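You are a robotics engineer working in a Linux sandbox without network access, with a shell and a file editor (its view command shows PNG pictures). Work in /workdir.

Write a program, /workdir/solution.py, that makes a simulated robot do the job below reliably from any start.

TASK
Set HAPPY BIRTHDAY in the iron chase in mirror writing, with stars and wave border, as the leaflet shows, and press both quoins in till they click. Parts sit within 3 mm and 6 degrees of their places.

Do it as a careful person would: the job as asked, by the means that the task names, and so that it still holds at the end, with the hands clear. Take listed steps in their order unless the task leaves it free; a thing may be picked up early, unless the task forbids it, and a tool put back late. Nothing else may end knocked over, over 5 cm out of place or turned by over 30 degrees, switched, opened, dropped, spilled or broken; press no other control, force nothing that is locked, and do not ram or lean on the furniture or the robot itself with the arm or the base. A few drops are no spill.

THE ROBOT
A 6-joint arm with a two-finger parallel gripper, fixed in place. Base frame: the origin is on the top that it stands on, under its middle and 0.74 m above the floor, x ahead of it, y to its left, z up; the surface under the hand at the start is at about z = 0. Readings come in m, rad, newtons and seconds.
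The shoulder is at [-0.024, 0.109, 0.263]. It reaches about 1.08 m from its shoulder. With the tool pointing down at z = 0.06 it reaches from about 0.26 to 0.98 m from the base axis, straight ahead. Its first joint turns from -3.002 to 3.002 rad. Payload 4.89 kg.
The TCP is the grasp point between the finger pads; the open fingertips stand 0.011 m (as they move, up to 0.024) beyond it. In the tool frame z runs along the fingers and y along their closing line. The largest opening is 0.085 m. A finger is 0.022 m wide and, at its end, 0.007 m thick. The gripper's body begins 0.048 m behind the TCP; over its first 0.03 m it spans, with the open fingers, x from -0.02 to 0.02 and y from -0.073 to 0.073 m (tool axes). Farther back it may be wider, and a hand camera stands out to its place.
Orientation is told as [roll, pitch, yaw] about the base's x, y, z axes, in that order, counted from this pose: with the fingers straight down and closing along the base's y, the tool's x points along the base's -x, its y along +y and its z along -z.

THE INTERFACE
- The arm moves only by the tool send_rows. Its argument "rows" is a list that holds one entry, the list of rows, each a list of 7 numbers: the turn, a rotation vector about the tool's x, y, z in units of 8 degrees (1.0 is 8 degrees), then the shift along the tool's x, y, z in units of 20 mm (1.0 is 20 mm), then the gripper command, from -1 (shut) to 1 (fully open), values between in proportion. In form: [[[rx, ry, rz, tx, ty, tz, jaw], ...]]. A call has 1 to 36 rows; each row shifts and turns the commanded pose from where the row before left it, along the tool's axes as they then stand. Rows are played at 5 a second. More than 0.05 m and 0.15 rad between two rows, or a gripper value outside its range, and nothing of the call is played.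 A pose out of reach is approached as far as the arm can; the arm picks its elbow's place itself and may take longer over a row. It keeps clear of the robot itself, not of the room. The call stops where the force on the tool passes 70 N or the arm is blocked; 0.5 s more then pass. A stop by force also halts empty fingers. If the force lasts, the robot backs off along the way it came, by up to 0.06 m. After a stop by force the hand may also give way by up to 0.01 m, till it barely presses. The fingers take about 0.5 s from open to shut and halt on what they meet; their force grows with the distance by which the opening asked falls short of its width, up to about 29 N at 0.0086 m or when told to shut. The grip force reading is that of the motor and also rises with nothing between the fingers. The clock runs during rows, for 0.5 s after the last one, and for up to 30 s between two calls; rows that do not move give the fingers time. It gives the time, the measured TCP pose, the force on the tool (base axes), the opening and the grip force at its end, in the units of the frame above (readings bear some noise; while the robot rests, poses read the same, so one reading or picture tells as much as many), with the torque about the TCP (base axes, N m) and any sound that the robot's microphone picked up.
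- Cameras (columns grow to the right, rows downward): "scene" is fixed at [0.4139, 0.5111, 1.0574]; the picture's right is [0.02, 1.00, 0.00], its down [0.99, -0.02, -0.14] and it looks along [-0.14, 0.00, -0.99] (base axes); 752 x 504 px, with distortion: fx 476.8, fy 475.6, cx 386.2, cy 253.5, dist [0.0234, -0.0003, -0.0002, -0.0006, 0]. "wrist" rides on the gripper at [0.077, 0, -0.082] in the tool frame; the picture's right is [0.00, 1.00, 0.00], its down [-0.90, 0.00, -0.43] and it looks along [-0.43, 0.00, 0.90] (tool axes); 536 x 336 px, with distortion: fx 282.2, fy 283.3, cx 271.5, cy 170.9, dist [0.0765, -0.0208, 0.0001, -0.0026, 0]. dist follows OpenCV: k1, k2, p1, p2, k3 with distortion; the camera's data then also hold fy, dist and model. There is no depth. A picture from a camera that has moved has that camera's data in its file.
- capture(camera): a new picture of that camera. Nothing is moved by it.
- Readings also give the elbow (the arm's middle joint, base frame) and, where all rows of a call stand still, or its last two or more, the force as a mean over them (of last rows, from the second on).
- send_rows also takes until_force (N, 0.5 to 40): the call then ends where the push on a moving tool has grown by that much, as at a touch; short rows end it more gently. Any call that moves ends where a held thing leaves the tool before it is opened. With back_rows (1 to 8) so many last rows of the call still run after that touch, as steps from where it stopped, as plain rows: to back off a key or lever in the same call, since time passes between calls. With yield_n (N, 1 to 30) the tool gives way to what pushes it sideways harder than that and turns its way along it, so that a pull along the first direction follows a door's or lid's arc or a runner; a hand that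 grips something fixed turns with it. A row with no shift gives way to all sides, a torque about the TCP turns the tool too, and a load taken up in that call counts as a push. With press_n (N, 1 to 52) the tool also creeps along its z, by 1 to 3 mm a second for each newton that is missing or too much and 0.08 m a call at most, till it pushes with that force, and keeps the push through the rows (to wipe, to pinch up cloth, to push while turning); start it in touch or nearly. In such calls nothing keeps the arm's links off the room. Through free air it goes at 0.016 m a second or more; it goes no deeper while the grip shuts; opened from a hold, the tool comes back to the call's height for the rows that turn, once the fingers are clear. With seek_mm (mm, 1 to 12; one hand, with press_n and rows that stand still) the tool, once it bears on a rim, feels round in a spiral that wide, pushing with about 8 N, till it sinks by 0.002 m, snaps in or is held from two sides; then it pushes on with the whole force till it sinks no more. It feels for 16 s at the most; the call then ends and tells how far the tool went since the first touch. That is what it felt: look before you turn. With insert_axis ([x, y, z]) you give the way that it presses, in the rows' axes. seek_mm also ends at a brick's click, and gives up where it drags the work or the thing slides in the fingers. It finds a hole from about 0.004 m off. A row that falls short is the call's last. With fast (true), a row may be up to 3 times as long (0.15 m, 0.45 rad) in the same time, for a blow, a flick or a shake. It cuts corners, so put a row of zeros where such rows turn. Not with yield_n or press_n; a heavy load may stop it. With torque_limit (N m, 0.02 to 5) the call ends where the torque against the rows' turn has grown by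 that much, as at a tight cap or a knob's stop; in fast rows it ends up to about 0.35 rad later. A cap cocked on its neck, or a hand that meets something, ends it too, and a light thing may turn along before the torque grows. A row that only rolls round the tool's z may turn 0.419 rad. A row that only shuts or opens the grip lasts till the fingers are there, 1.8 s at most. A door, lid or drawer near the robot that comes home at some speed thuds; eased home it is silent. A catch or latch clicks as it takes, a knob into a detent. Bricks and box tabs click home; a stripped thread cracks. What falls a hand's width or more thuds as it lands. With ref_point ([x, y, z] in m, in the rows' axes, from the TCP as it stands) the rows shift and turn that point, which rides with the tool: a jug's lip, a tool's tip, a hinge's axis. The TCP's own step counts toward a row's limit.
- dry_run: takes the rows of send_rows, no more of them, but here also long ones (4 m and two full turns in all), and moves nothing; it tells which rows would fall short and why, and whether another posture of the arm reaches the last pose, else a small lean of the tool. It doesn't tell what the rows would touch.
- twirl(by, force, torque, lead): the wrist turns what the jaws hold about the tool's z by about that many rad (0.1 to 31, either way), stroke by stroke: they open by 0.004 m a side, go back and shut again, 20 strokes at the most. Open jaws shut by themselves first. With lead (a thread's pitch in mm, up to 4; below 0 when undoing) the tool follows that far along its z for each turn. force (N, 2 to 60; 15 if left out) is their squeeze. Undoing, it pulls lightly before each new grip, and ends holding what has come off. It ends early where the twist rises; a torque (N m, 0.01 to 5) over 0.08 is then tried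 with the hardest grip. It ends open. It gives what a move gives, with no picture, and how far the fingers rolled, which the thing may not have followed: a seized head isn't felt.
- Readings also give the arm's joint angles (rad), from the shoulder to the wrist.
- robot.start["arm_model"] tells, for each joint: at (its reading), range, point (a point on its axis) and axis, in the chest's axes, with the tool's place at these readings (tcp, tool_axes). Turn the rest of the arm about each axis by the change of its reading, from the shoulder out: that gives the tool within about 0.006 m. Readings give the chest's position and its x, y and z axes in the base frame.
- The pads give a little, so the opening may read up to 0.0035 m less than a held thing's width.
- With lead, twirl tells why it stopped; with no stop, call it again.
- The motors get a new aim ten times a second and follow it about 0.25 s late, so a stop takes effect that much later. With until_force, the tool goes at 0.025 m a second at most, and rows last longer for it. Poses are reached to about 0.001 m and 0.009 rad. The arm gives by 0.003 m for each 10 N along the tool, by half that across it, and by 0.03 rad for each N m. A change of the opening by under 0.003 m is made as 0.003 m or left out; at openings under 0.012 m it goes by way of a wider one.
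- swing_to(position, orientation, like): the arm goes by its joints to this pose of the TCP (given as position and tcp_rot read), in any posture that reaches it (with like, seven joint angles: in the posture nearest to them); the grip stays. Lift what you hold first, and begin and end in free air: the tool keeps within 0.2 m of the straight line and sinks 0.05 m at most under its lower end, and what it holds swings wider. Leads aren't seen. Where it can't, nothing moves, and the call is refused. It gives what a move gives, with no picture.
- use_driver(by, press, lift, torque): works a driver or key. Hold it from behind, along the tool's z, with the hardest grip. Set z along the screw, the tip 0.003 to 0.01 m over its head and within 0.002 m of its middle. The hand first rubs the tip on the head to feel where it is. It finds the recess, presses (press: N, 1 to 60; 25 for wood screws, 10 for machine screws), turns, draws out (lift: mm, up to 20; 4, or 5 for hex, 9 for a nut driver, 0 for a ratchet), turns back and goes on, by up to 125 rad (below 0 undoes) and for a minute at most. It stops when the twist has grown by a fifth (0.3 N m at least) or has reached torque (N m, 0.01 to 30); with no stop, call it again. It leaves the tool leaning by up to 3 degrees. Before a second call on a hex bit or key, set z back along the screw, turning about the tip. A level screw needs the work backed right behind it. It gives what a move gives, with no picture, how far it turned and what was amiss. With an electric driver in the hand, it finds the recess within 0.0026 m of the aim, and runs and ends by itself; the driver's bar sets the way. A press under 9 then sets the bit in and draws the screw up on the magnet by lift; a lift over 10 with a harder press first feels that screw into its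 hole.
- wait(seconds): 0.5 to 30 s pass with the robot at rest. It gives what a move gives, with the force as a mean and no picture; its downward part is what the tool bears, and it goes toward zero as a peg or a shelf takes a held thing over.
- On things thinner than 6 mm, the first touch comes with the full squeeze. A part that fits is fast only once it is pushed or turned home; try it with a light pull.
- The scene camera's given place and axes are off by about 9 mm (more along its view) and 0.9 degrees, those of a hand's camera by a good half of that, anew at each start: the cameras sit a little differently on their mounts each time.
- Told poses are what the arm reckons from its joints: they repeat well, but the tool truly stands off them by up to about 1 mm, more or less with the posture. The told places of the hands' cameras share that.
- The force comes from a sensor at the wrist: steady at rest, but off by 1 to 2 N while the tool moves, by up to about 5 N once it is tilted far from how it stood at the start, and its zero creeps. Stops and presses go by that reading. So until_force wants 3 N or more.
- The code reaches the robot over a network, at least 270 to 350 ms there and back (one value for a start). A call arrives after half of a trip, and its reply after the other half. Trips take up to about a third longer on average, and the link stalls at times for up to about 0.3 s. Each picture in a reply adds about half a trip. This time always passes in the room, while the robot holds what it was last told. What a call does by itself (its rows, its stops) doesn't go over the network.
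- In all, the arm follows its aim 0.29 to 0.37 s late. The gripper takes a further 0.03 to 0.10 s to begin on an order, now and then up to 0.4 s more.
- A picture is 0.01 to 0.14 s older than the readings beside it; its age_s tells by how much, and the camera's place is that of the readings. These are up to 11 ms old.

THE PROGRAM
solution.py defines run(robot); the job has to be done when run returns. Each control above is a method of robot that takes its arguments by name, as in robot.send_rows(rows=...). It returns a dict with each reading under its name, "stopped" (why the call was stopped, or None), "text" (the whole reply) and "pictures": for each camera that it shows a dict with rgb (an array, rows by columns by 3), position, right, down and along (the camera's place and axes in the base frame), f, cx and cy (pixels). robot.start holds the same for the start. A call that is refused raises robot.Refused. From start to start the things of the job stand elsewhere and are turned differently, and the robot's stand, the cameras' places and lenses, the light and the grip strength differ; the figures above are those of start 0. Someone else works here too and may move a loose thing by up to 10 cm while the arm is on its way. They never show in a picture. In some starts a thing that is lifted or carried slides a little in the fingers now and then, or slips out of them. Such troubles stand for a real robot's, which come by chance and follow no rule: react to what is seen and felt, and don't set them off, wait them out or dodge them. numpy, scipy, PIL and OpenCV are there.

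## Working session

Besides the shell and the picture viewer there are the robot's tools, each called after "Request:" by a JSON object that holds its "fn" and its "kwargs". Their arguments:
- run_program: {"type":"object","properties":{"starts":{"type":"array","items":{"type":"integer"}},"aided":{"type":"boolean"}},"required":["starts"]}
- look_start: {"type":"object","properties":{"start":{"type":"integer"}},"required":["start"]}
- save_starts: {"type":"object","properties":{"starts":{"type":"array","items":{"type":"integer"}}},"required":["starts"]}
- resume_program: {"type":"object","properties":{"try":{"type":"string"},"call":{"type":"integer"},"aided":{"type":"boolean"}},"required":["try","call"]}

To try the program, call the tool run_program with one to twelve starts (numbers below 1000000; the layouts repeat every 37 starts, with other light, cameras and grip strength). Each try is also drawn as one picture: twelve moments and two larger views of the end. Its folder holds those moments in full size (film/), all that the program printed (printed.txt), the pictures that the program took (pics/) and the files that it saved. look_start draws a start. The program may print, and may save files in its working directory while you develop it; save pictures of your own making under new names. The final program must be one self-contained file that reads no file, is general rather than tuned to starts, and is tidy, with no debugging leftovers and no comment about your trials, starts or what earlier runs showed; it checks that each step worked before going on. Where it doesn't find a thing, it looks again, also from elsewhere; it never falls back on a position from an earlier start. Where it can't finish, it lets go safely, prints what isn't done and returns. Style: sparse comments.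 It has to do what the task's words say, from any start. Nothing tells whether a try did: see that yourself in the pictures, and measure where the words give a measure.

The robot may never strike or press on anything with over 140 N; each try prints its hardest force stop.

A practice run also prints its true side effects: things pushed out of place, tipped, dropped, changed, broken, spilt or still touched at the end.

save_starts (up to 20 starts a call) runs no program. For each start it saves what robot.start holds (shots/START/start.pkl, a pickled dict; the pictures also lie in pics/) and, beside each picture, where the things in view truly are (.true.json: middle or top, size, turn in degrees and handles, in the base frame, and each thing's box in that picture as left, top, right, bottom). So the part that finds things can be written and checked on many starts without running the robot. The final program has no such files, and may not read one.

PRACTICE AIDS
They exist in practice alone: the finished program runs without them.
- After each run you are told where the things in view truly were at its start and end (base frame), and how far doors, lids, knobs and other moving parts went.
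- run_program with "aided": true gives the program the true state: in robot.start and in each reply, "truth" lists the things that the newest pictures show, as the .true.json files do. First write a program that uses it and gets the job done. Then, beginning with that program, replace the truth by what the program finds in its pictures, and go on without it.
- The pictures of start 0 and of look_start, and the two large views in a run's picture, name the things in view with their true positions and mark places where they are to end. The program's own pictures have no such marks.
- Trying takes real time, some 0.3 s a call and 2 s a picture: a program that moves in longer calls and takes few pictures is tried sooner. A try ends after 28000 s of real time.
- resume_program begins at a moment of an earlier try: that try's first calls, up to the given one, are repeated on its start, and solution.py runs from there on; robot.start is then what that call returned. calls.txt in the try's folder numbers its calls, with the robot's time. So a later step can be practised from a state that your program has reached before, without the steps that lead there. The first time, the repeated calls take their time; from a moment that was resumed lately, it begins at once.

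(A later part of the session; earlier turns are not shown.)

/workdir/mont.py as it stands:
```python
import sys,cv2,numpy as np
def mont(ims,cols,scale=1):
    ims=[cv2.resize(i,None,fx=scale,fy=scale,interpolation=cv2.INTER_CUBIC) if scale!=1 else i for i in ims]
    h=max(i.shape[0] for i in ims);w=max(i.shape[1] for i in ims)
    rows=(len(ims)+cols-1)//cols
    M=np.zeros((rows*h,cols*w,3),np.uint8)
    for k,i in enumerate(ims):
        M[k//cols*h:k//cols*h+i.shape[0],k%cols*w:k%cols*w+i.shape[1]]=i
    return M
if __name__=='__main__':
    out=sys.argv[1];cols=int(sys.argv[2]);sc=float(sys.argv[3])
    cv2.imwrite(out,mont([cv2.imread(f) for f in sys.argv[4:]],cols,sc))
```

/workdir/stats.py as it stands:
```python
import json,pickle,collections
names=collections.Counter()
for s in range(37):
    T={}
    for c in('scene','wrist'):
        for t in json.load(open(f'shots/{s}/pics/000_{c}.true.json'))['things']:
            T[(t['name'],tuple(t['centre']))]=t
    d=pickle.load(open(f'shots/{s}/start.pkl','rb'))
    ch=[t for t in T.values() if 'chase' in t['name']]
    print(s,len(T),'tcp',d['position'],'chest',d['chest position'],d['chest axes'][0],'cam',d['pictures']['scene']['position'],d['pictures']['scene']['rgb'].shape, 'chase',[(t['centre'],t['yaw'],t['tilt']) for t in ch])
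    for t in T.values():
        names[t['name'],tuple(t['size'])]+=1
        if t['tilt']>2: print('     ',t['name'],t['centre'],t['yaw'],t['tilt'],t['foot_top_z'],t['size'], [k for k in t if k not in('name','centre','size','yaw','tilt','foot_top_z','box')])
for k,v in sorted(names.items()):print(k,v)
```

```bash
cd /workdir; python3 -c "
import pickle
for s in range(0,37,4):
    d=pickle.load(open(f'shots/{s}/start.pkl','rb'));m=d['arm_model'];print(s,m['point'][:2],m['range'],m['at'])
    w=d['pictures']['wrist'];print('   ',w['f'],w['fy'],w['cx'],w['cy'],w['dist'],w['rgb'].shape,w['position']-d['position'],w['along'])
"
cat > solution.py <<'E'
import numpy as np, time
from scipy.spatial.transform import Rotation as Rot
R0=np.diag([-1.,1,-1])
def rot(r): return Rot.from_euler('xyz',r['tcp_rot']).as_matrix()@R0
def Rz(a): return Rot.from_euler('z',a,degrees=True).as_matrix()
def Ry(a): return Rot.from_euler('y',a,degrees=True).as_matrix()
def run(robot):
    st=[robot.start]
    def go(p,R,jaw=1):
        r=st[0];p0=np.array(r['position']);Ra=rot(r)
        rv=Rot.from_matrix(Ra.T@R).as_rotvec();d=np.array(p)-p0
        n=int(max(np.linalg.norm(d)/0.04,np.linalg.norm(rv)/0.14))+1
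        rows=[];Rc=Ra
        for i in range(n):
            rows.append(list(np.degrees(rv/n)/8)+list(Rc.T@d/n/0.02)+[jaw])
            Rc=Rc@Rot.from_rotvec(rv/n).as_matrix()
        t=time.time()
        r=robot.send_rows(rows=[rows]);st[0]=r
        print(n,time.time()-t,r['text'],list(r.keys()),list(r.get('pictures',{}).keys()))
        print('err',np.array(r['position'])-p,Rot.from_matrix(rot(r).T@R).as_rotvec())
    def cap():
        t=time.time()
        r=robot.capture(camera='wrist');print(time.time()-t,r['text'],list(r.keys()));print(r.get('truth'))
    print(robot.start.get('truth'))
    c=np.array([0.201,0.59,0]);u=np.array([1,1,0])/2**.5;v=np.array([-1,1,0])/2**.5;z=np.array([0,0,1.])
    R=Rz(135)@R0
    go(c+0.2*z,R);cap()
    R=Rz(135)@Ry(25.4)@R0
    go(c+0.09*z-v*0.04,R);cap()
    R=Rz(135)@Ry(-25)@R0
    for k in(-0.1,0,0.1):
        go(c+v*0.16+u*k+0.13*z,R);cap()
    for k in(0.1,0,-0.1):
        go(c+v*0.19+u*k+0.21*z,R);cap()
    go(c+0.2*z,R)
E
```

```text
0 [[0.06, 0.0, 0.0], [-0.0245, 0.1091, 0.0]] [[-2.96706, 2.96706], [-1.65806, 1.95477], [0.0, 0.0], [0.03491, 2.86234], [-1.15192, 4.76475], [-2.96706, 2.96706], [-3.05433, 3.05433]] [0.65904, 0.0274, 0.0, 1.97152, 1.99875, 1.57062, 0.65799]
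    282.2 283.3 271.5 170.9 [ 0.0765 -0.0208  0.0001 -0.0026  0.    ] (336, 536, 3) [-0.0766 -0.0007  0.0808] [ 4.295e-01 -2.000e-04 -9.031e-01]
4 [[0.06, 0.0, 0.0], [-0.0739, 0.0335, 0.0]] [[-2.96706, 2.96706], [-1.65806, 1.95477], [0.0, 0.0], [0.03491, 2.86234], [-1.15192, 4.76475], [-2.96706, 2.96706], [-3.05433, 3.05433]] [1.32575, 0.01344, 0.0, 1.79315, 1.80572, 1.57132, 1.32662]
    282.2 283.3 271.5 170.9 [ 0.0765 -0.0208  0.0001 -0.0026  0.    ] (336, 536, 3) [-0.0771  0.0008  0.0805] [ 0.4314 -0.0022 -0.9022]
8 [[0.06, 0.0, 0.0], [0.1864, -0.0553, 0.0]] [[-2.96706, 2.96706], [-1.65806, 1.95477], [0.0, 0.0], [0.03491, 2.86234], [-1.15192, 4.76475], [-2.96706, 2.96706], [-3.05433, 3.05433]] [-1.98304, 0.1693, 0.0, 1.64811, 1.81724, 1.57115, -1.98322]
    282.2 283.3 271.5 170.9 [ 0.0765 -0.0208  0.0001 -0.0026  0.    ] (336, 536, 3) [-0.0772 -0.0004  0.0808] [ 4.317e-01  8.000e-04 -9.020e-01]
12 [[0.06, 0.0, 0.0], [0.0801, 0.1365, 0.0]] [[-2.96706, 2.96706], [-1.65806, 1.95477], [0.0, 0.0], [0.03491, 2.86234], [-1.15192, 4.76475], [-2.96706, 2.96706], [-3.05433, 3.05433]] [-0.14608, -0.18291, 0.0, 2.19667, 2.01149, 1.57254, -0.14888]
    282.2 283.3 271.5 170.9 [ 0.0765 -0.0208  0.0001 -0.0026  0.    ] (336, 536, 3) [-0.0768  0.0006  0.0809] [ 0.4299 -0.0012 -0.9029]
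16 [[0.06, 0.0, 0.0], [-0.0341, 0.1009, 0.0]] [[-2.96706, 2.96706], [-1.65806, 1.95477], [0.0, 0.0], [0.03491, 2.86234], [-1.15192, 4.76475], [-2.96706, 2.96706], [-3.05433, 3.05433]] [0.75049, -0.0171, 0.0, 1.89909, 1.88077, 1.57184, 0.74944]
    282.2 283.3 271.5 170.9 [ 0.0765 -0.0208  0.0001 -0.0026  0.    ] (336, 536, 3) [-0.0767 -0.0005  0.0809] [ 4.295e-01  4.000e-04 -9.031e-01]
20 [[0.06, 0.0, 0.0], [0.0063, 0.1271, 0.0]] [[-2.96706, 2.96706], [-1.65806, 1.95477], [0.0, 0.0], [0.03491, 2.86234], [-1.15192, 4.76475], [-2.96706, 2.96706], [-3.05433, 3.05433]] [0.39968, -0.20857, 0.0, 2.22477, 2.01638, 1.56957, 0.40143]
    282.2 283.3 271.5 170.9 [ 0.0765 -0.0208  0.0001 -0.0026  0.    ] (336, 536, 3) [-0.0774 -0.0007  0.081 ] [ 4.303e-01 -6.000e-04 -9.027e-01]
24 [[0.06, 0.0, 0.0], [0.1822, 0.0641, 0.0]] [[-2.96706, 2.96706], [-1.65806, 1.95477], [0.0, 0.0], [0.03491, 2.86234], [-1.15192, 4.76475], [-2.96706, 2.96706], [-3.05433, 3.05433]] [-1.08734, 0.04206, 0.0, 1.79804, 1.84045, 1.5708, -1.08769]
    282.2 283.3 271.5 170.9 [ 0.0765 -0.0208  0.0001 -0.0026  0.    ] (336, 536, 3) [-0.0765  0.0004  0.0807] [ 0.431   0.001  -0.9024]
28 [[0.06, 0.0, 0.0], [0.1389, 0.1132, 0.0]] [[-2.96706, 2.96706], [-1.65806, 1.95477], [0.0, 0.0], [0.03491, 2.86234], [-1.15192, 4.76475], [-2.96706, 2.96706], [-3.05433, 3.05433]] [-0.6086, -0.33737, 0.0, 2.42199, 2.0848, 1.57237, -0.6079]
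    282.2 283.3 271.5 170.9 [ 0.0765 -0.0208  0.0001 -0.0026  0.    ] (336, 536, 3) [-0.0759  0.      0.0808] [ 4.288e-01  3.000e-04 -9.034e-01]
32 [[0.06, 0.0, 0.0], [0.1911, 0.043, 0.0]] [[-2.96706, 2.96706], [-1.65806, 1.95477], [0.0, 0.0], [0.03491, 2.86234], [-1.15192, 4.76475], [-2.96706, 2.96706], [-3.05433, 3.05433]] [-1.25367, 0.13142, 0.0, 1.89421, 2.02598, 1.57097, -1.25332]
    282.2 283.3 271.5 170.9 [ 0.0765 -0.0208  0.0001 -0.0026  0.    ] (336, 536, 3) [-0.0775  0.0004  0.0806] [ 0.4296 -0.0015 -0.9031]
36 [[0.06, 0.0, 0.0], [-0.0686, 0.0501, 0.0]] [[-2.96706, 2.96706], [-1.65806, 1.95477], [0.0, 0.0], [0.03491, 2.86234], [-1.15192, 4.76475], [-2.96706, 2.96706], [-3.05433, 3.05433]] [1.19922, -0.05428, 0.0, 1.92684, 1.87361, 1.5708, 1.19939]
    282.2 283.3 271.5 170.9 [ 0.0765 -0.0208  0.0001 -0.0026  0.    ] (336, 536, 3) [-0.077   0.0003  0.0806] [ 4.314e-01  6.000e-04 -9.022e-01]
```

Request:
{"fn": "run_program", "kwargs": {"starts": [0], "aided": true}}

```text
start 0: the program ran to its end; ended at 23 s after 17 calls; force stops 0; side effects: none; picture: runs/004_start0/film.png
truly, at the start (base frame, m): iron chase middle [0.201, 0.59, 0.019], turned 45.0 degrees; star block middle [-0.012, 0.49, 0.021], turned 51.0 degrees; letter h block middle [0.039, 0.525, 0.021], turned 0.0 degrees; letter a block middle [0.377, 0.627, 0.021], turned 85.0 degrees; letter p block middle [0.271, 0.375, 0.012], turned -119.0 degrees; letter p block middle [0.016, 0.589, 0.021], turned -87.0 degrees; letter y block middle [0.333, 0.848, 0.021], turned -55.0 degrees; star block middle [0.433, 0.866, 0.021], turned 174.0 degrees; letter b block middle [0.261, 0.764, 0.021], turned 39.0 degrees; letter i block middle [0.272, 0.439, 0.012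], turned 43.0 degrees; letter r block middle [0.295, 0.896, 0.021], turned 113.0 degrees; letter t block middle [0.012, 0.433, 0.021], turned -118.0 degrees; letter h block middle [0.453, 0.764, 0.021], turned 53.0 degrees; letter d block middle [-0.033, 0.34, 0.021], turned 130.0 degrees; letter a block middle [0.377, 0.711, 0.021], turned 82.0 degrees; letter y block middle [-0.098, 0.441, 0.021], turned 176.0 degrees
truly, at the end (base frame, m): iron chase middle [0.201, 0.59, 0.019], turned 45.0 degrees; star block middle [-0.012, 0.49, 0.021], turned 51.0 degrees; letter h block middle [0.039, 0.525, 0.021], turned 0.0 degrees; letter a block middle [0.377, 0.627, 0.021], turned 85.0 degrees; letter p block middle [0.271, 0.375, 0.012], turned -119.0 degrees; letter p block middle [0.016, 0.589, 0.021], turned -87.0 degrees; letter y block middle [0.333, 0.848, 0.021], turned -55.0 degrees; star block middle [0.433, 0.866, 0.021], turned 174.0 degrees; letter b block middle [0.261, 0.764, 0.021], turned 39.0 degrees; letter i block middle [0.272, 0.439, 0.012], turned 43.0 degrees; letter r block middle [0.295, 0.896, 0.021], turned 113.0 degrees; letter t block middle [0.012, 0.433, 0.021], turned -118.0 degrees; letter h block middle [0.453, 0.764, 0.021], turned 53.0 degrees; letter d block middle [-0.033, 0.34, 0.021], turned 130.0 degrees; letter a block middle [0.377, 0.711, 0.021], turned 82.0 degrees; letter y block middle [-0.098, 0.441, 0.021], turned 176.0 degrees
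009, 0.032]}, {'name': 'letter p block', 'centre': [0.271, 0.375, 0.012], 'size': [0.019, 0.034, 0.023], 'yaw': -119.0, 'tilt': 0, 'foot_top_z': [0.0, 0.023]}, {'name': 'letter p block', 'centre': [0.016, 0.589, 0.021], 'size': [0.019, 0.034, 0.023], 'yaw': -87.0, 'tilt': 0, 'foot_top_z': [0.009, 0.032]}, {'name': 'letter y block', 'centre': [0.333, 0.848, 0.021], 'size': [0.02, 0.034, 0.023], 'yaw': -55.0, 'tilt': 0, 'foot_top_z': [0.009, 0.032]}, {'name': 'star block', 'centre': [0.433, 0.866, 0.021], 'size': [0.021, 0.034, 0.023], 'yaw': 174.0, 'tilt': 0, 'foot_top_z': [0.009, 0.032]}, {'name': 'letter b block', 'centre': [0.261, 0.764, 0.021], 'size': [0.017, 0.034, 0.023], 'yaw': 39.0, 'tilt': 0, 'foot_top_z': [0.009, 0.032]}, {'name': 'letter i block', 'centre': [0.272, 0.439, 0.012], 'size': [0.012, 0.034, 0.023], 'yaw': 43.0, 'tilt': 0, 'foot_top_z': [0.0, 0.023]}, {'name': 'letter r block', 'centre': [0.295, 0.896, 0.021], 'size': [0.02, 0.034, 0.023], 'yaw': 113.0, 'tilt': 0, 'foot_top_z': [0.009, 0.032]}, {'name': 'letter t block', 'centre': [0.012, 0.433, 0.021], 'size': [0.015, 0.034, 0.023], 'yaw': -118.0, 'tilt': 0, 'foot_top_z': [0.009, 0.032]}, {'name': 'letter h block', 'centre': [0.453, 0.764, 0.021], 'size': [0.018, 0.034, 0.023], 'yaw': 53.0, 'tilt': 0, 'foot_top_z': [0.009, 0.032]}, {'name': 'letter d block', 'centre': [-0.033, 0.34, 0.021], 'size': [0.017, 0.034, 0.023], 'yaw': 130.0, 'tilt': 0, 'foot_top_z': [0.009, 0.032]}, {'name': 'letter a block', 'centre': [0.377, 0.711, 0.021], 'size': [0.018, 0.034, 0.023], 'yaw': 82.0, 'tilt': 0, 'foot_top_z': [0.009, 0.032]}, {'name': 'letter y block', 'centre': [-0.098, 0.441, 0.021], 'size': [0.02, 0.034, 0.023], 'yaw': 176.0, 'tilt': 0, 'foot_top_z': [0.009, 0.032]}]
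6 1.0088081359863281 time: 22.5
position: [0.2019, 0.5898, 0.2007]
tcp_rot: [0.006, -0.433, 2.355]
force: [0.7, -0.8, -0.2]
moment: [0.1, 0.11, -0.04]
opening: 0.0851
grip_force: 0.2
joint angles: [0.937, 0.344, 0.0, 1.916, 2.325, 1.141, -1.405]
elbow: [0.1391, 0.1191, 0.663]
joints allow a turn about the tool's z of: [4.363, -1.571]
chest position: [0.0001, 0.0, 0.2631]
chest axes: [[1.0, -0.0001, 0.0], [0.0001, 1.0, 0.0], [0.0, 0.0, 1.0]] ['stopped', 'text', 'time', 'position', 'tcp_rot', 'force', 'moment', 'opening', 'grip_force', 'joint angles', 'elbow', "joints allow a turn about the tool's z of", 'chest position', 'chest axes', 'truth', 'pictures'] []
err [ 0.0009 -0.0002  0.0007] [ 0.00549698 -0.00332905 -0.00109341]
```

```bash
cd /workdir; ls -R runs/004_start0 | head -60; cat runs/004_start0/calls.txt | cut -c1-200; grep -v "^\[{" runs/004_start0/printed.txt | cut -c1-250 | head -50; grep err runs/004_start0/printed.txt
```

```text
runs/004_start0:
calls.txt
film
film.png
pics
printed.txt
solution.py

runs/004_start0/film:
00_0s.png
01_0s.png
02_7s.png
03_7s.png
04_7s.png
05_12s.png
06_12s.png
07_18s.png
08_18s.png
09_18s.png
10_23s.png
11_23s.png

runs/004_start0/pics:
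000_scene.json
000_scene.png
000_wrist.json
000_wrist.png
002_wrist.json
002_wrist.png
005_wrist.json
005_wrist.png
007_wrist.json
007_wrist.png
009_wrist.json
009_wrist.png
012_wrist.json
012_wrist.png
014_wrist.json
014_wrist.png
017_wrist.json
017_wrist.png
019_wrist.json
019_wrist.png
1 4.2 s send_rows
2 4.6 s capture
3 6.5 s send_rows
4 6.9 s capture
5 9.4 s send_rows
6 9.7 s capture
7 11.4 s send_rows
8 11.8 s capture
9 13.5 s send_rows
10 13.8 s capture
11 15.5 s send_rows
12 15.9 s capture
13 17.6 s send_rows
14 17.9 s capture
15 19.8 s send_rows
16 20.2 s capture
17 22.5 s send_rows
17 1.8652739524841309 time: 4.2
position: [0.2009, 0.5897, 0.1993]
tcp_rot: [0.004, 0.003, 2.358]
force: [0.3, -0.9, -0.3]
moment: [0.14, 0.03, 0.01]
opening: 0.0851
grip_force: 0.1
joint angles: [1.114, 0.396, 0.0, 1.751, 2.142, 1.573, -1.244]
elbow: [0.126, 0.1501, 0.6549]
joints allow a turn about the tool's z of: [4.189, -1.745]
chest position: [0.0001, 0.0, 0.2631]
chest axes: [[1.0, 0.0, 0.0], [0.0, 1.0, 0.0], [0.0, 0.0, 1.0]] ['stopped', 'text', 'time', 'position', 'tcp_rot', 'force', 'moment', 'opening', 'grip_force', 'joint angles', 'elbow', "joints allow a turn about the tool's z of", 'chest position', 'ch
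err [-0.0001 -0.0003 -0.0007] [ 0.00399729 -0.00300361  0.00179951]
0.6260178089141846 taken ['stopped', 'text', 'taken', 'truth', 'pictures']
4 0.8202486038208008 time: 6.5
position: [0.2299, 0.5621, 0.0903]
tcp_rot: [-0.005, 0.438, 2.351]
force: [0.4, -0.3, 0.0]
moment: [0.04, 0.04, 0.04]
opening: 0.0851
grip_force: 0.1
joint angles: [1.21, 0.635, 0.0, 1.721, 2.168, 1.969, -1.105]
elbow: [0.1431, 0.2382, 0.605]
joints allow a turn about the tool's z of: [4.014, -1.92]
chest position: [0.0001, 0.0, 0.2631]
chest axes: [[1.0, 0.0, 0.0], [0.0, 1.0, 0.0], [0.0, 0.0, 1.0]] ['stopped', 'text', 'time', 'position', 'tcp_rot', 'force', 'moment', 'opening', 'grip_force', 'joint angles', 'elbow', "joints allow a turn about the tool's z of", 'chest position', 'ch
err [0.00061573 0.00038427 0.0003    ] [-0.00278435  0.00530186 -0.00471154]
0.8433029651641846 taken ['stopped', 'text', 'taken', 'truth', 'pictures']
7 1.1084120273590088 time: 9.4
position: [0.0162, 0.6319, 0.1294]
tcp_rot: [0.0, -0.435, 2.358]
force: [0.5, -0.5, 0.0]
moment: [0.08, 0.08, -0.02]
opening: 0.0851
grip_force: 0.1
joint angles: [1.279, 0.501, 0.0, 1.972, 2.691, 1.192, -1.037]
elbow: [0.1119, 0.1978, 0.6358]
joints allow a turn about the tool's z of: [4.014, -1.92]
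chest position: [0.0001, 0.0, 0.2631]
chest axes: [[1.0, 0.0, 0.0], [0.0, 1.0, 0.0], [0.0, 0.0, 1.0]] ['stopped', 'text', 'time', 'position', 'tcp_rot', 'force', 'moment', 'opening', 'grip_force', 'joint angles', 'elbow', "joints allow a turn about the tool's z of", 'chest position', 'ch
err [-0.00095224 -0.00052641 -0.0006    ] [ 0.00076195 -0.00133231  0.00163686]
0.5642402172088623 taken ['stopped', 'text', 'taken', 'truth', 'pictures']
3 0.8306319713592529 time: 11.4
position: [0.089, 0.7043, 0.1296]
tcp_rot: [0.003, -0.436, 2.358]
force: [0.8, 0.2, -0.3]
moment: [0.0, 0.11, 0.01]
opening: 0.0851
grip_force: 0.1
joint angles: [1.201, 0.628, 0.0, 1.723, 2.532, 1.171, -1.122]
err [-0.0001 -0.0003 -0.0007] [ 0.00399729 -0.00300361  0.00179951]
err [0.00061573 0.00038427 0.0003    ] [-0.00278435  0.00530186 -0.00471154]
err [-0.00095224 -0.00052641 -0.0006    ] [ 0.00076195 -0.00133231  0.00163686]
err [ 0.00113708  0.00116292 -0.0004    ] [ 0.00376277 -0.00033477  0.00163597]
err [-7.35931288e-05 -4.47763109e-04  1.00000000e-04] [ 0.00376277 -0.00033477  0.00163597]
err [-0.00046039 -0.00036097  0.0003    ] [-0.00503943 -0.00033883 -0.0065206 ]
err [ 0.00035029 -0.00015029 -0.0002    ] [-0.00338193  0.00567628  0.00343022]
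err [ 6.09665441e-05 -2.39610307e-04  2.00000000e-04] [ 0.00391809 -0.00333196 -0.00018307]
err [ 0.0009 -0.0002  0.0007] [ 0.00549698 -0.00332905 -0.00109341]
```

View /workdir/runs/004_start0/film.png

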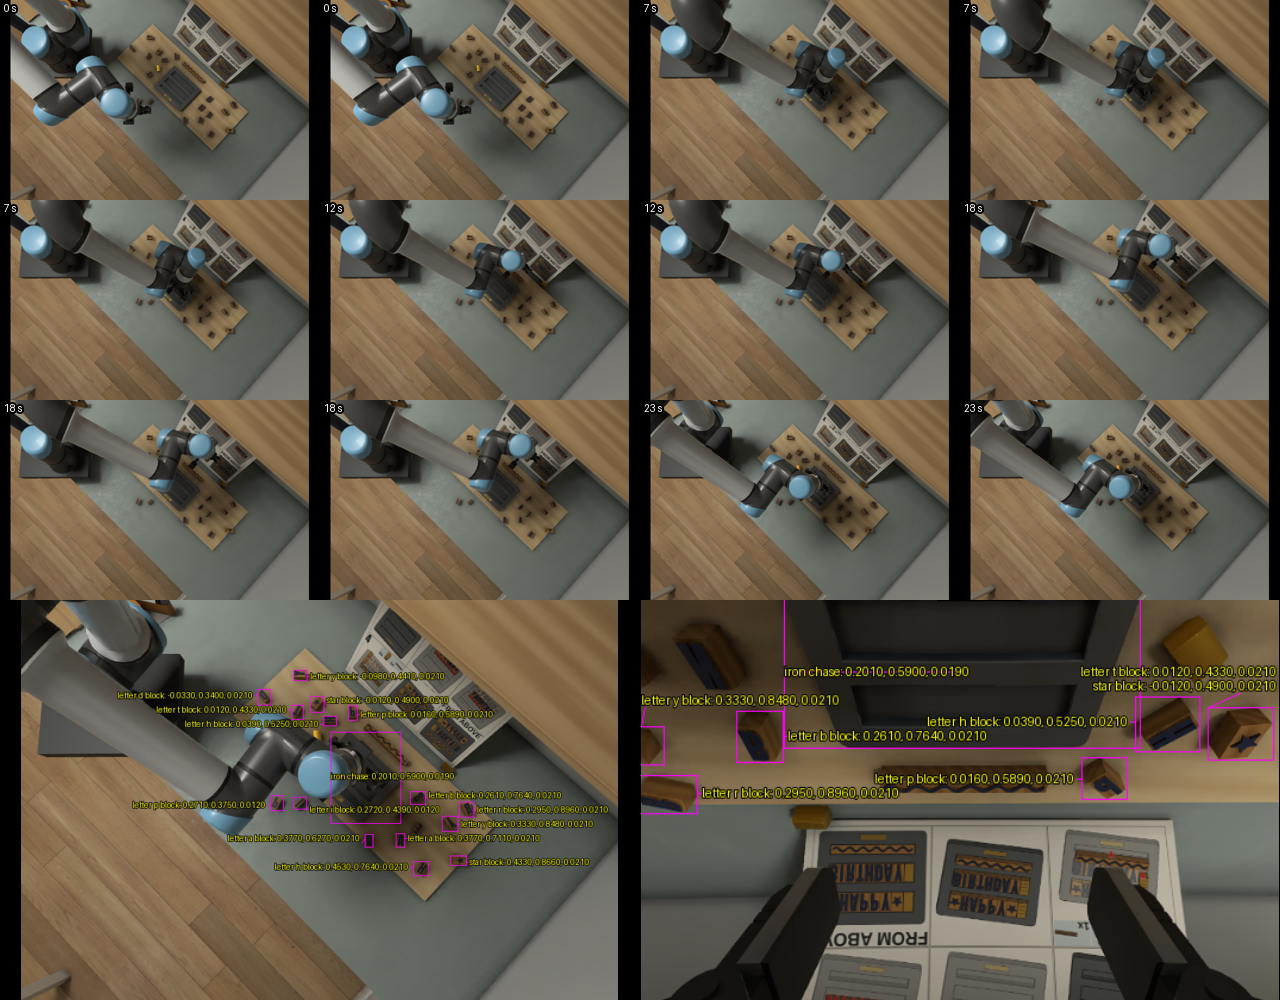

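```bash
cd /workdir; python3 - <<'E'
import cv2,glob
from mont import mont
f=sorted(glob.glob('runs/004_start0/pics/*wrist.png'))[1:]
ims=[cv2.rotate(cv2.imread(x),cv2.ROTATE_180) for x in f]
cv2.imwrite('v/a.png',mont(ims[:4],2,1.8))
cv2.imwrite('v/b.png',mont(ims[4:],2,1.8))
E
```

```text
(no output)
```

View /workdir/v/a.png

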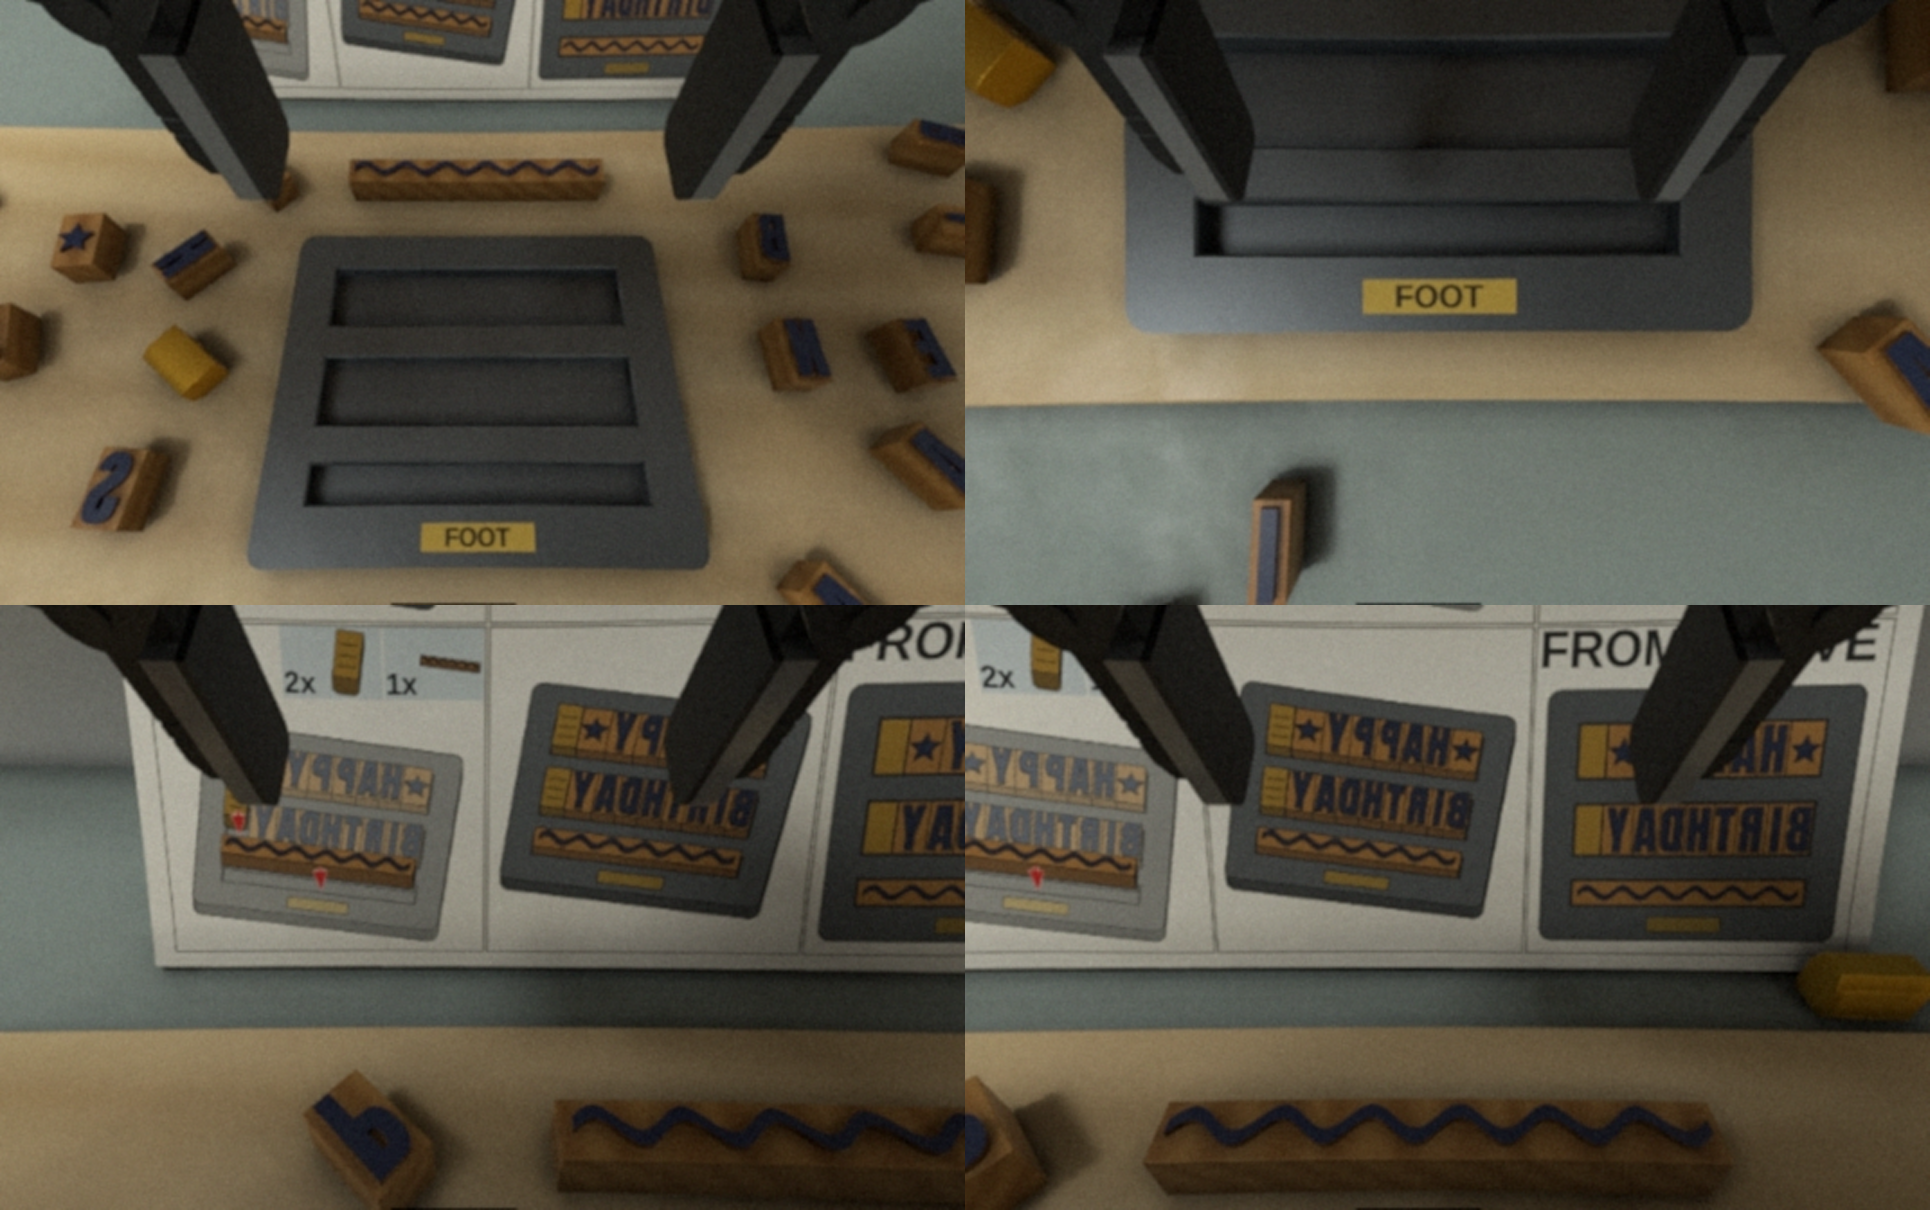

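View /workdir/v/b.png

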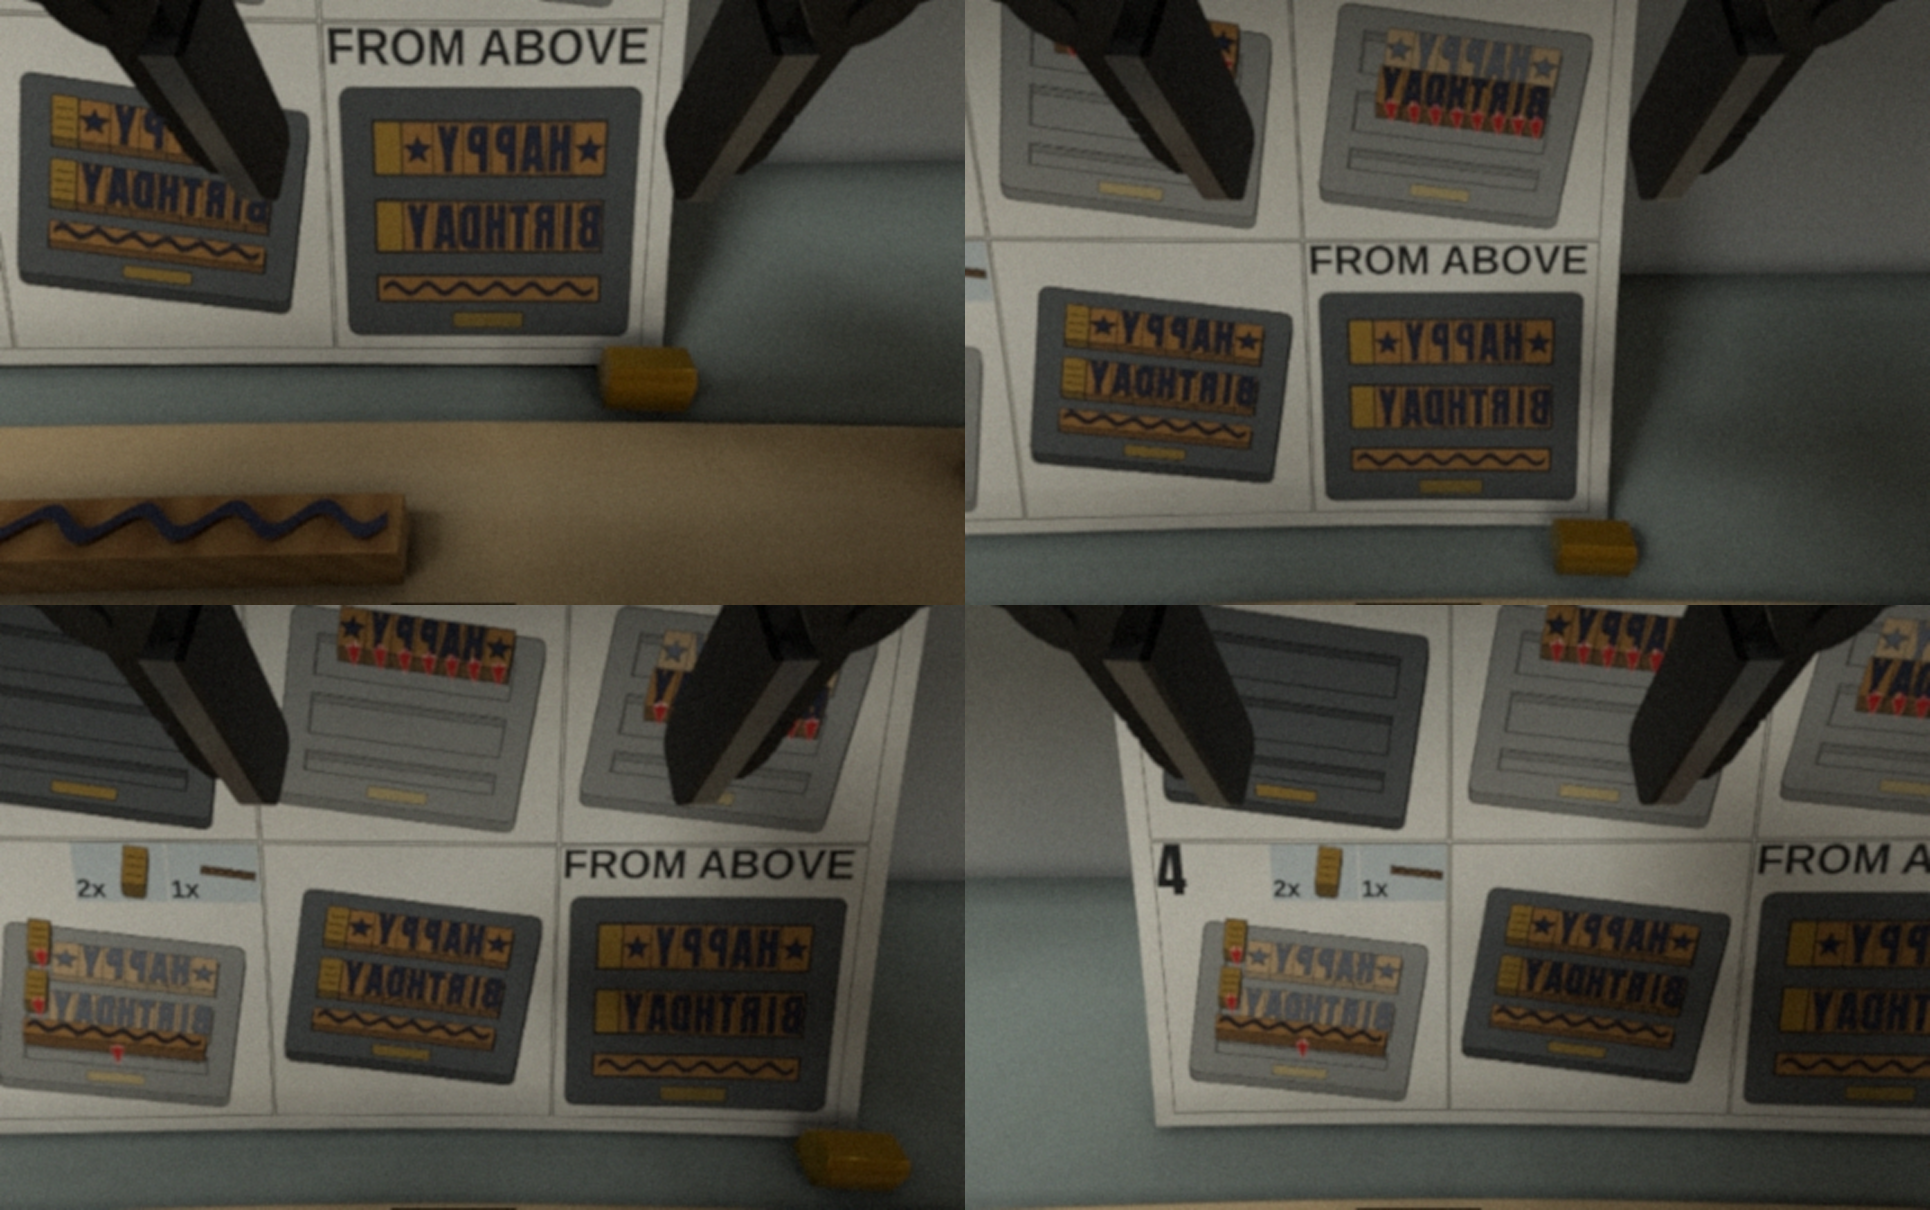

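```bash
cd /workdir
cat > solution.py <<'E'
import numpy as np, time, pickle
from scipy.spatial.transform import Rotation as Rot
R0=np.diag([-1.,1,-1])
def rot(r): return Rot.from_euler('xyz',r['tcp_rot']).as_matrix()@R0
def Rz(a): return Rot.from_euler('z',a,degrees=True).as_matrix()
def Ry(a): return Rot.from_euler('y',a,degrees=True).as_matrix()
def Rx(a): return Rot.from_euler('x',a,degrees=True).as_matrix()
CP=np.array([0.077,0,-0.082]);CA=np.array([-0.43,0,0.903])
def run(robot):
    st=[robot.start];log=[]
    def go(p,R,jaw=1):
        r=st[0];p0=np.array(r['position']);Ra=rot(r)
        rv=Rot.from_matrix(Ra.T@R).as_rotvec();d=np.array(p)-p0
        n=int(max(np.linalg.norm(d)/0.04,np.linalg.norm(rv)/0.14))+1
        rows=[];Rc=Ra
        for i in range(n):
            rows.append(list(np.degrees(rv/n)/8)+list(Rc.T@d/n/0.02)+[jaw])
            Rc=Rc@Rot.from_rotvec(rv/n).as_matrix()
        r=robot.send_rows(rows=[rows]);st[0]=r
        e=np.array(r['position'])-p
        if np.abs(e).max()>0.003:print('err',e,r['stopped'],r['text'][:200])
    def cap(tag):
        r=robot.capture(camera='wrist')
        log.append((tag,{k:v for k,v in st[0].items() if k not in('pictures','truth')},r['pictures']['wrist']))
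    def look(t,d,yaw,pitch,tag,roll=0):
        R=Rz(yaw)@Rx(roll)@Ry(pitch)@R0
        go(np.array(t)-R@(CP+CA*d),R);cap(tag)
    c=np.array([0.201,0.59,0.028]);z=np.array([0,0,1.])
    R=Rz(45)@R0
    go(c+0.1*z,R)
    def show(tag):
        r=st[0];print(tag,r['position'],r['tcp_rot'],r['force'],r['opening'],r['time'])
    show('a')
    for i in range(3):
        st[0]=robot.send_rows(rows=[[[0,0,0,0,0,0,1]]]);show('zero')
    for i in range(6):
        st[0]=robot.send_rows(rows=[[[0,0,0,0,0.015,0,1]]]);show('y.3')
    for i in range(6):
        st[0]=robot.send_rows(rows=[[[0,0,0,0,-0.015,0,1]]]);show('-y.3')
    for i in range(4):
        st[0]=robot.send_rows(rows=[[[0,0,0,0,0,0.25,1]]]);show('z5')
    for i in range(4):
        st[0]=robot.send_rows(rows=[[[0,0,0.025,0,0,0,1]]]);show('rz.2')
    st[0]=robot.wait(seconds=1);show('wait')
    for yaw,pitch,roll,d in[(45,0,0,.22),(45,25,0,.2),(135,25,0,.2),(135,0,0,.22),(180,10,0,.22),(90,10,0,.22),(0,10,0,.22),(-45,25,0,.2),(-45,0,0,.22),(-90,10,0,.22),(0,10,20,.22),(45,10,-20,.22),(45,-10,0,.25)]:
        look(c,d,yaw,pitch,'chase',roll)
    for t in robot.start['truth'][1:]:
        p=np.array(t['centre']);p[2]=t['foot_top_z'][1]
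        a=np.degrees(np.arctan2(p[1],p[0]))
        go(np.array(st[0]['position'])*[1,1,0]+0.12*z,rot(st[0]))
        look(p,0.145,a,15,t['name'])
    for p in([0.095,0.478,0.02],[0.14,0.88,0.01],[0.10,0.69,0.03],[0.115,0.43,0.03],[0.315,0.715,0.03],[0.35,0.76,0.03]):
        go(np.array(st[0]['position'])*[1,1,0]+0.12*z,rot(st[0]))
        for yaw in(135,90,45):
            look(p,0.16,yaw,0,'other')
    go(c+0.15*z,R)
    for j in(1,0.5,0,-0.2,-0.5,-0.8,-1):
        go(c+0.15*z,R,j);go(c+0.15*z,R,j);show(j);cap('jaw')
    pickle.dump(log,open('log.pkl','wb'))
E
```

```text
(no output)
```

Request:
{"fn": "run_program", "kwargs": {"starts": [0], "aided": true}}

```text
start 0: the program ran to its end; ended at 230 s after 160 calls; force stops 2, the hardest at 83 N; side effects: none; picture: runs/005_start0/film.png
truly, at the start (base frame, m): iron chase middle [0.201, 0.59, 0.019], turned 45.0 degrees; star block middle [-0.012, 0.49, 0.021], turned 51.0 degrees; letter h block middle [0.039, 0.525, 0.021], turned 0.0 degrees; letter a block middle [0.377, 0.627, 0.021], turned 85.0 degrees; letter p block middle [0.271, 0.375, 0.012], turned -119.0 degrees; letter p block middle [0.016, 0.589, 0.021], turned -87.0 degrees; letter y block middle [0.333, 0.848, 0.021], turned -55.0 degrees; star block middle [0.433, 0.866, 0.021], turned 174.0 degrees; letter b block middle [0.261, 0.764, 0.021], turned 39.0 degrees; letter i block middle [0.272, 0.439, 0.012], turned 43.0 degrees; letter r block middle [0.295, 0.896, 0.021], turned 113.0 degrees; letter t block middle [0.012, 0.433, 0.021], turned -118.0 degrees; letter h block middle [0.453, 0.764, 0.021], turned 53.0 degrees; letter d block middle [-0.033, 0.34, 0.021], turned 130.0 degrees; letter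 a block middle [0.377, 0.711, 0.021], turned 82.0 degrees; letter y block middle [-0.098, 0.441, 0.021], turned 176.0 degrees
truly, at the end (base frame, m): iron chase middle [0.201, 0.59, 0.019], turned 45.0 degrees; letter a block middle [0.377, 0.627, 0.021], turned 85.0 degrees; letter p block middle [0.271, 0.375, 0.012], turned -119.0 degrees; letter y block middle [0.333, 0.848, 0.021], turned -55.0 degrees; star block middle [0.433, 0.866, 0.021], turned 174.0 degrees; letter b block middle [0.261, 0.764, 0.021], turned 39.0 degrees; letter i block middle [0.272, 0.439, 0.012], turned 43.0 degrees; letter r block middle [0.295, 0.896, 0.021], turned 113.0 degrees; letter h block middle [0.453, 0.764, 0.021], turned 53.0 degrees; letter d block middle [-0.033, 0.34, 0.021], turned 130.0 degrees; letter a block middle [0.377, 0.711, 0.021], turned 82.0 degrees; letter y block middle [-0.098, 0.441, 0.021], turned 176.0 degrees; wave border middle [0.109, 0.682, 0.021], turned 45.0 degrees; spring quoin middle [0.179, 0.852, 0.011], turned 133.0 degrees; type work board middle [0.177, 0.615, 0.005], turned 45.0 degrees; letter n block middle [0.307, 0.718, 0.021], turned 45.0 degrees
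.6
position: [0.2885, 0.8265, 0.1062]
tcp_rot: [0.005, 0.25, 1.257]
force: [-0.6, 0.7, 0.8]
moment: [-0.06, -0.09, 0.04]
opening: 0.0851
grip_force: 0.0
joint angles: [1.15, 1.435, 0.0, 0.021,
err [-0.00468613 -0.09717111  0.00862412] None time: 111.8
position: [0.2987, 0.8243, 0.0841]
tcp_rot: [0.0, 0.258, 1.201]
force: [0.7, 0.7, 0.6]
moment: [-0.05, 0.07, 0.01]
opening: 0.0851
grip_force: 0.1
joint angles: [1.136, 1.457, 0.0, 0.031, 
err [-0.00044289  0.00279417  0.00432412] None time: 117.1
position: [0.0123, 0.4626, 0.0798]
tcp_rot: [0.002, 0.265, 1.539]
force: [0.5, 0.7, 0.3]
moment: [-0.08, 0.08, 0.01]
opening: 0.0851
grip_force: 0.0
joint angles: [1.4, 0.426, 0.0, 2.061, 
err [-0.02647672 -0.01826625  0.00182412] None time: 123.3
position: [0.4402, 0.7688, 0.0773]
tcp_rot: [0.005, 0.258, 1.066]
force: [0.4, 0.9, 1.2]
moment: [-0.08, 0.03, 0.02]
opening: 0.0851
grip_force: 0.0
joint angles: [0.96, 1.438, 0.0, 0.089,
err [-0.001  -0.0009 -0.0106] None time: 125.2
position: [0.4392, 0.7679, 0.1094]
tcp_rot: [-0.003, 0.251, 1.063]
force: [0.3, -0.2, 1.6]
moment: [0.08, 0.01, -0.01]
opening: 0.0851
grip_force: 0.1
joint angles: [0.963, 1.421, 0.0, 0.0
err [ 0.0087  -0.0098   0.01292] stopped in row 6: the force on the tool passed its limit at 83 N (the readings are from after the stop); the commanded pose is now the measured one time: 158.6
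position: [0.1487, 0.8784, 0.0854]
tcp_rot: [0.047, -0.026, 1.779]
force: [3.1, -8.3, 3.1]
moment: [-0.01, -0.03, 0.32]
opening: 0.0851
grip_force: 0.0
joint angles: [1.302, 1.171, 0.0, 0.
err [ 0.01000172 -0.00599828  0.02872   ] stopped in row 7: the force on the tool passed its limit at 80 N (the readings are from after the stop); the commanded pose is now the measured one time: 161.3
position: [0.1558, 0.8798, 0.1012]
tcp_rot: [0.117, -0.06, 1.251]
force: [0.5, -2.2, 2.3]
moment: [-0.01, 0.01, 0.08]
opening: 0.0861
grip_force: 0.2
joint angles: [1.278, 1.112, 0.0, 0.76
1 [0.2006, 0.5898, 0.1784] [-0.001, 0.0, 0.787] [0.4, 0.0, -0.1] 0.0851 207.8
0.5 [0.2006, 0.5899, 0.1775] [-0.001, 0.0, 0.787] [-0.3, 0.5, 0.6] 0.064 211.3
0 [0.2006, 0.5896, 0.1774] [-0.002, 0.0, 0.787] [-0.6, 0.2, 1.3] 0.0419 214.8
-0.2 [0.2008, 0.5897, 0.1784] [0.011, 0.0, 0.787] [-0.9, -0.6, 1.0] 0.034 218.3
-0.5 [0.2017, 0.5905, 0.1782] [-0.002, 0.0, 0.787] [-1.0, -0.6, 0.5] 0.0211 221.6
-0.8 [0.2007, 0.5908, 0.1773] [-0.002, 0.0, 0.787] [-0.3, 0.4, 0.7] 0.0083 225.1
-1 [0.2006, 0.5903, 0.1782] [0.009, 0.0, 0.786] [-0.3, -0.6, 0.4] 0.0 228.8
```

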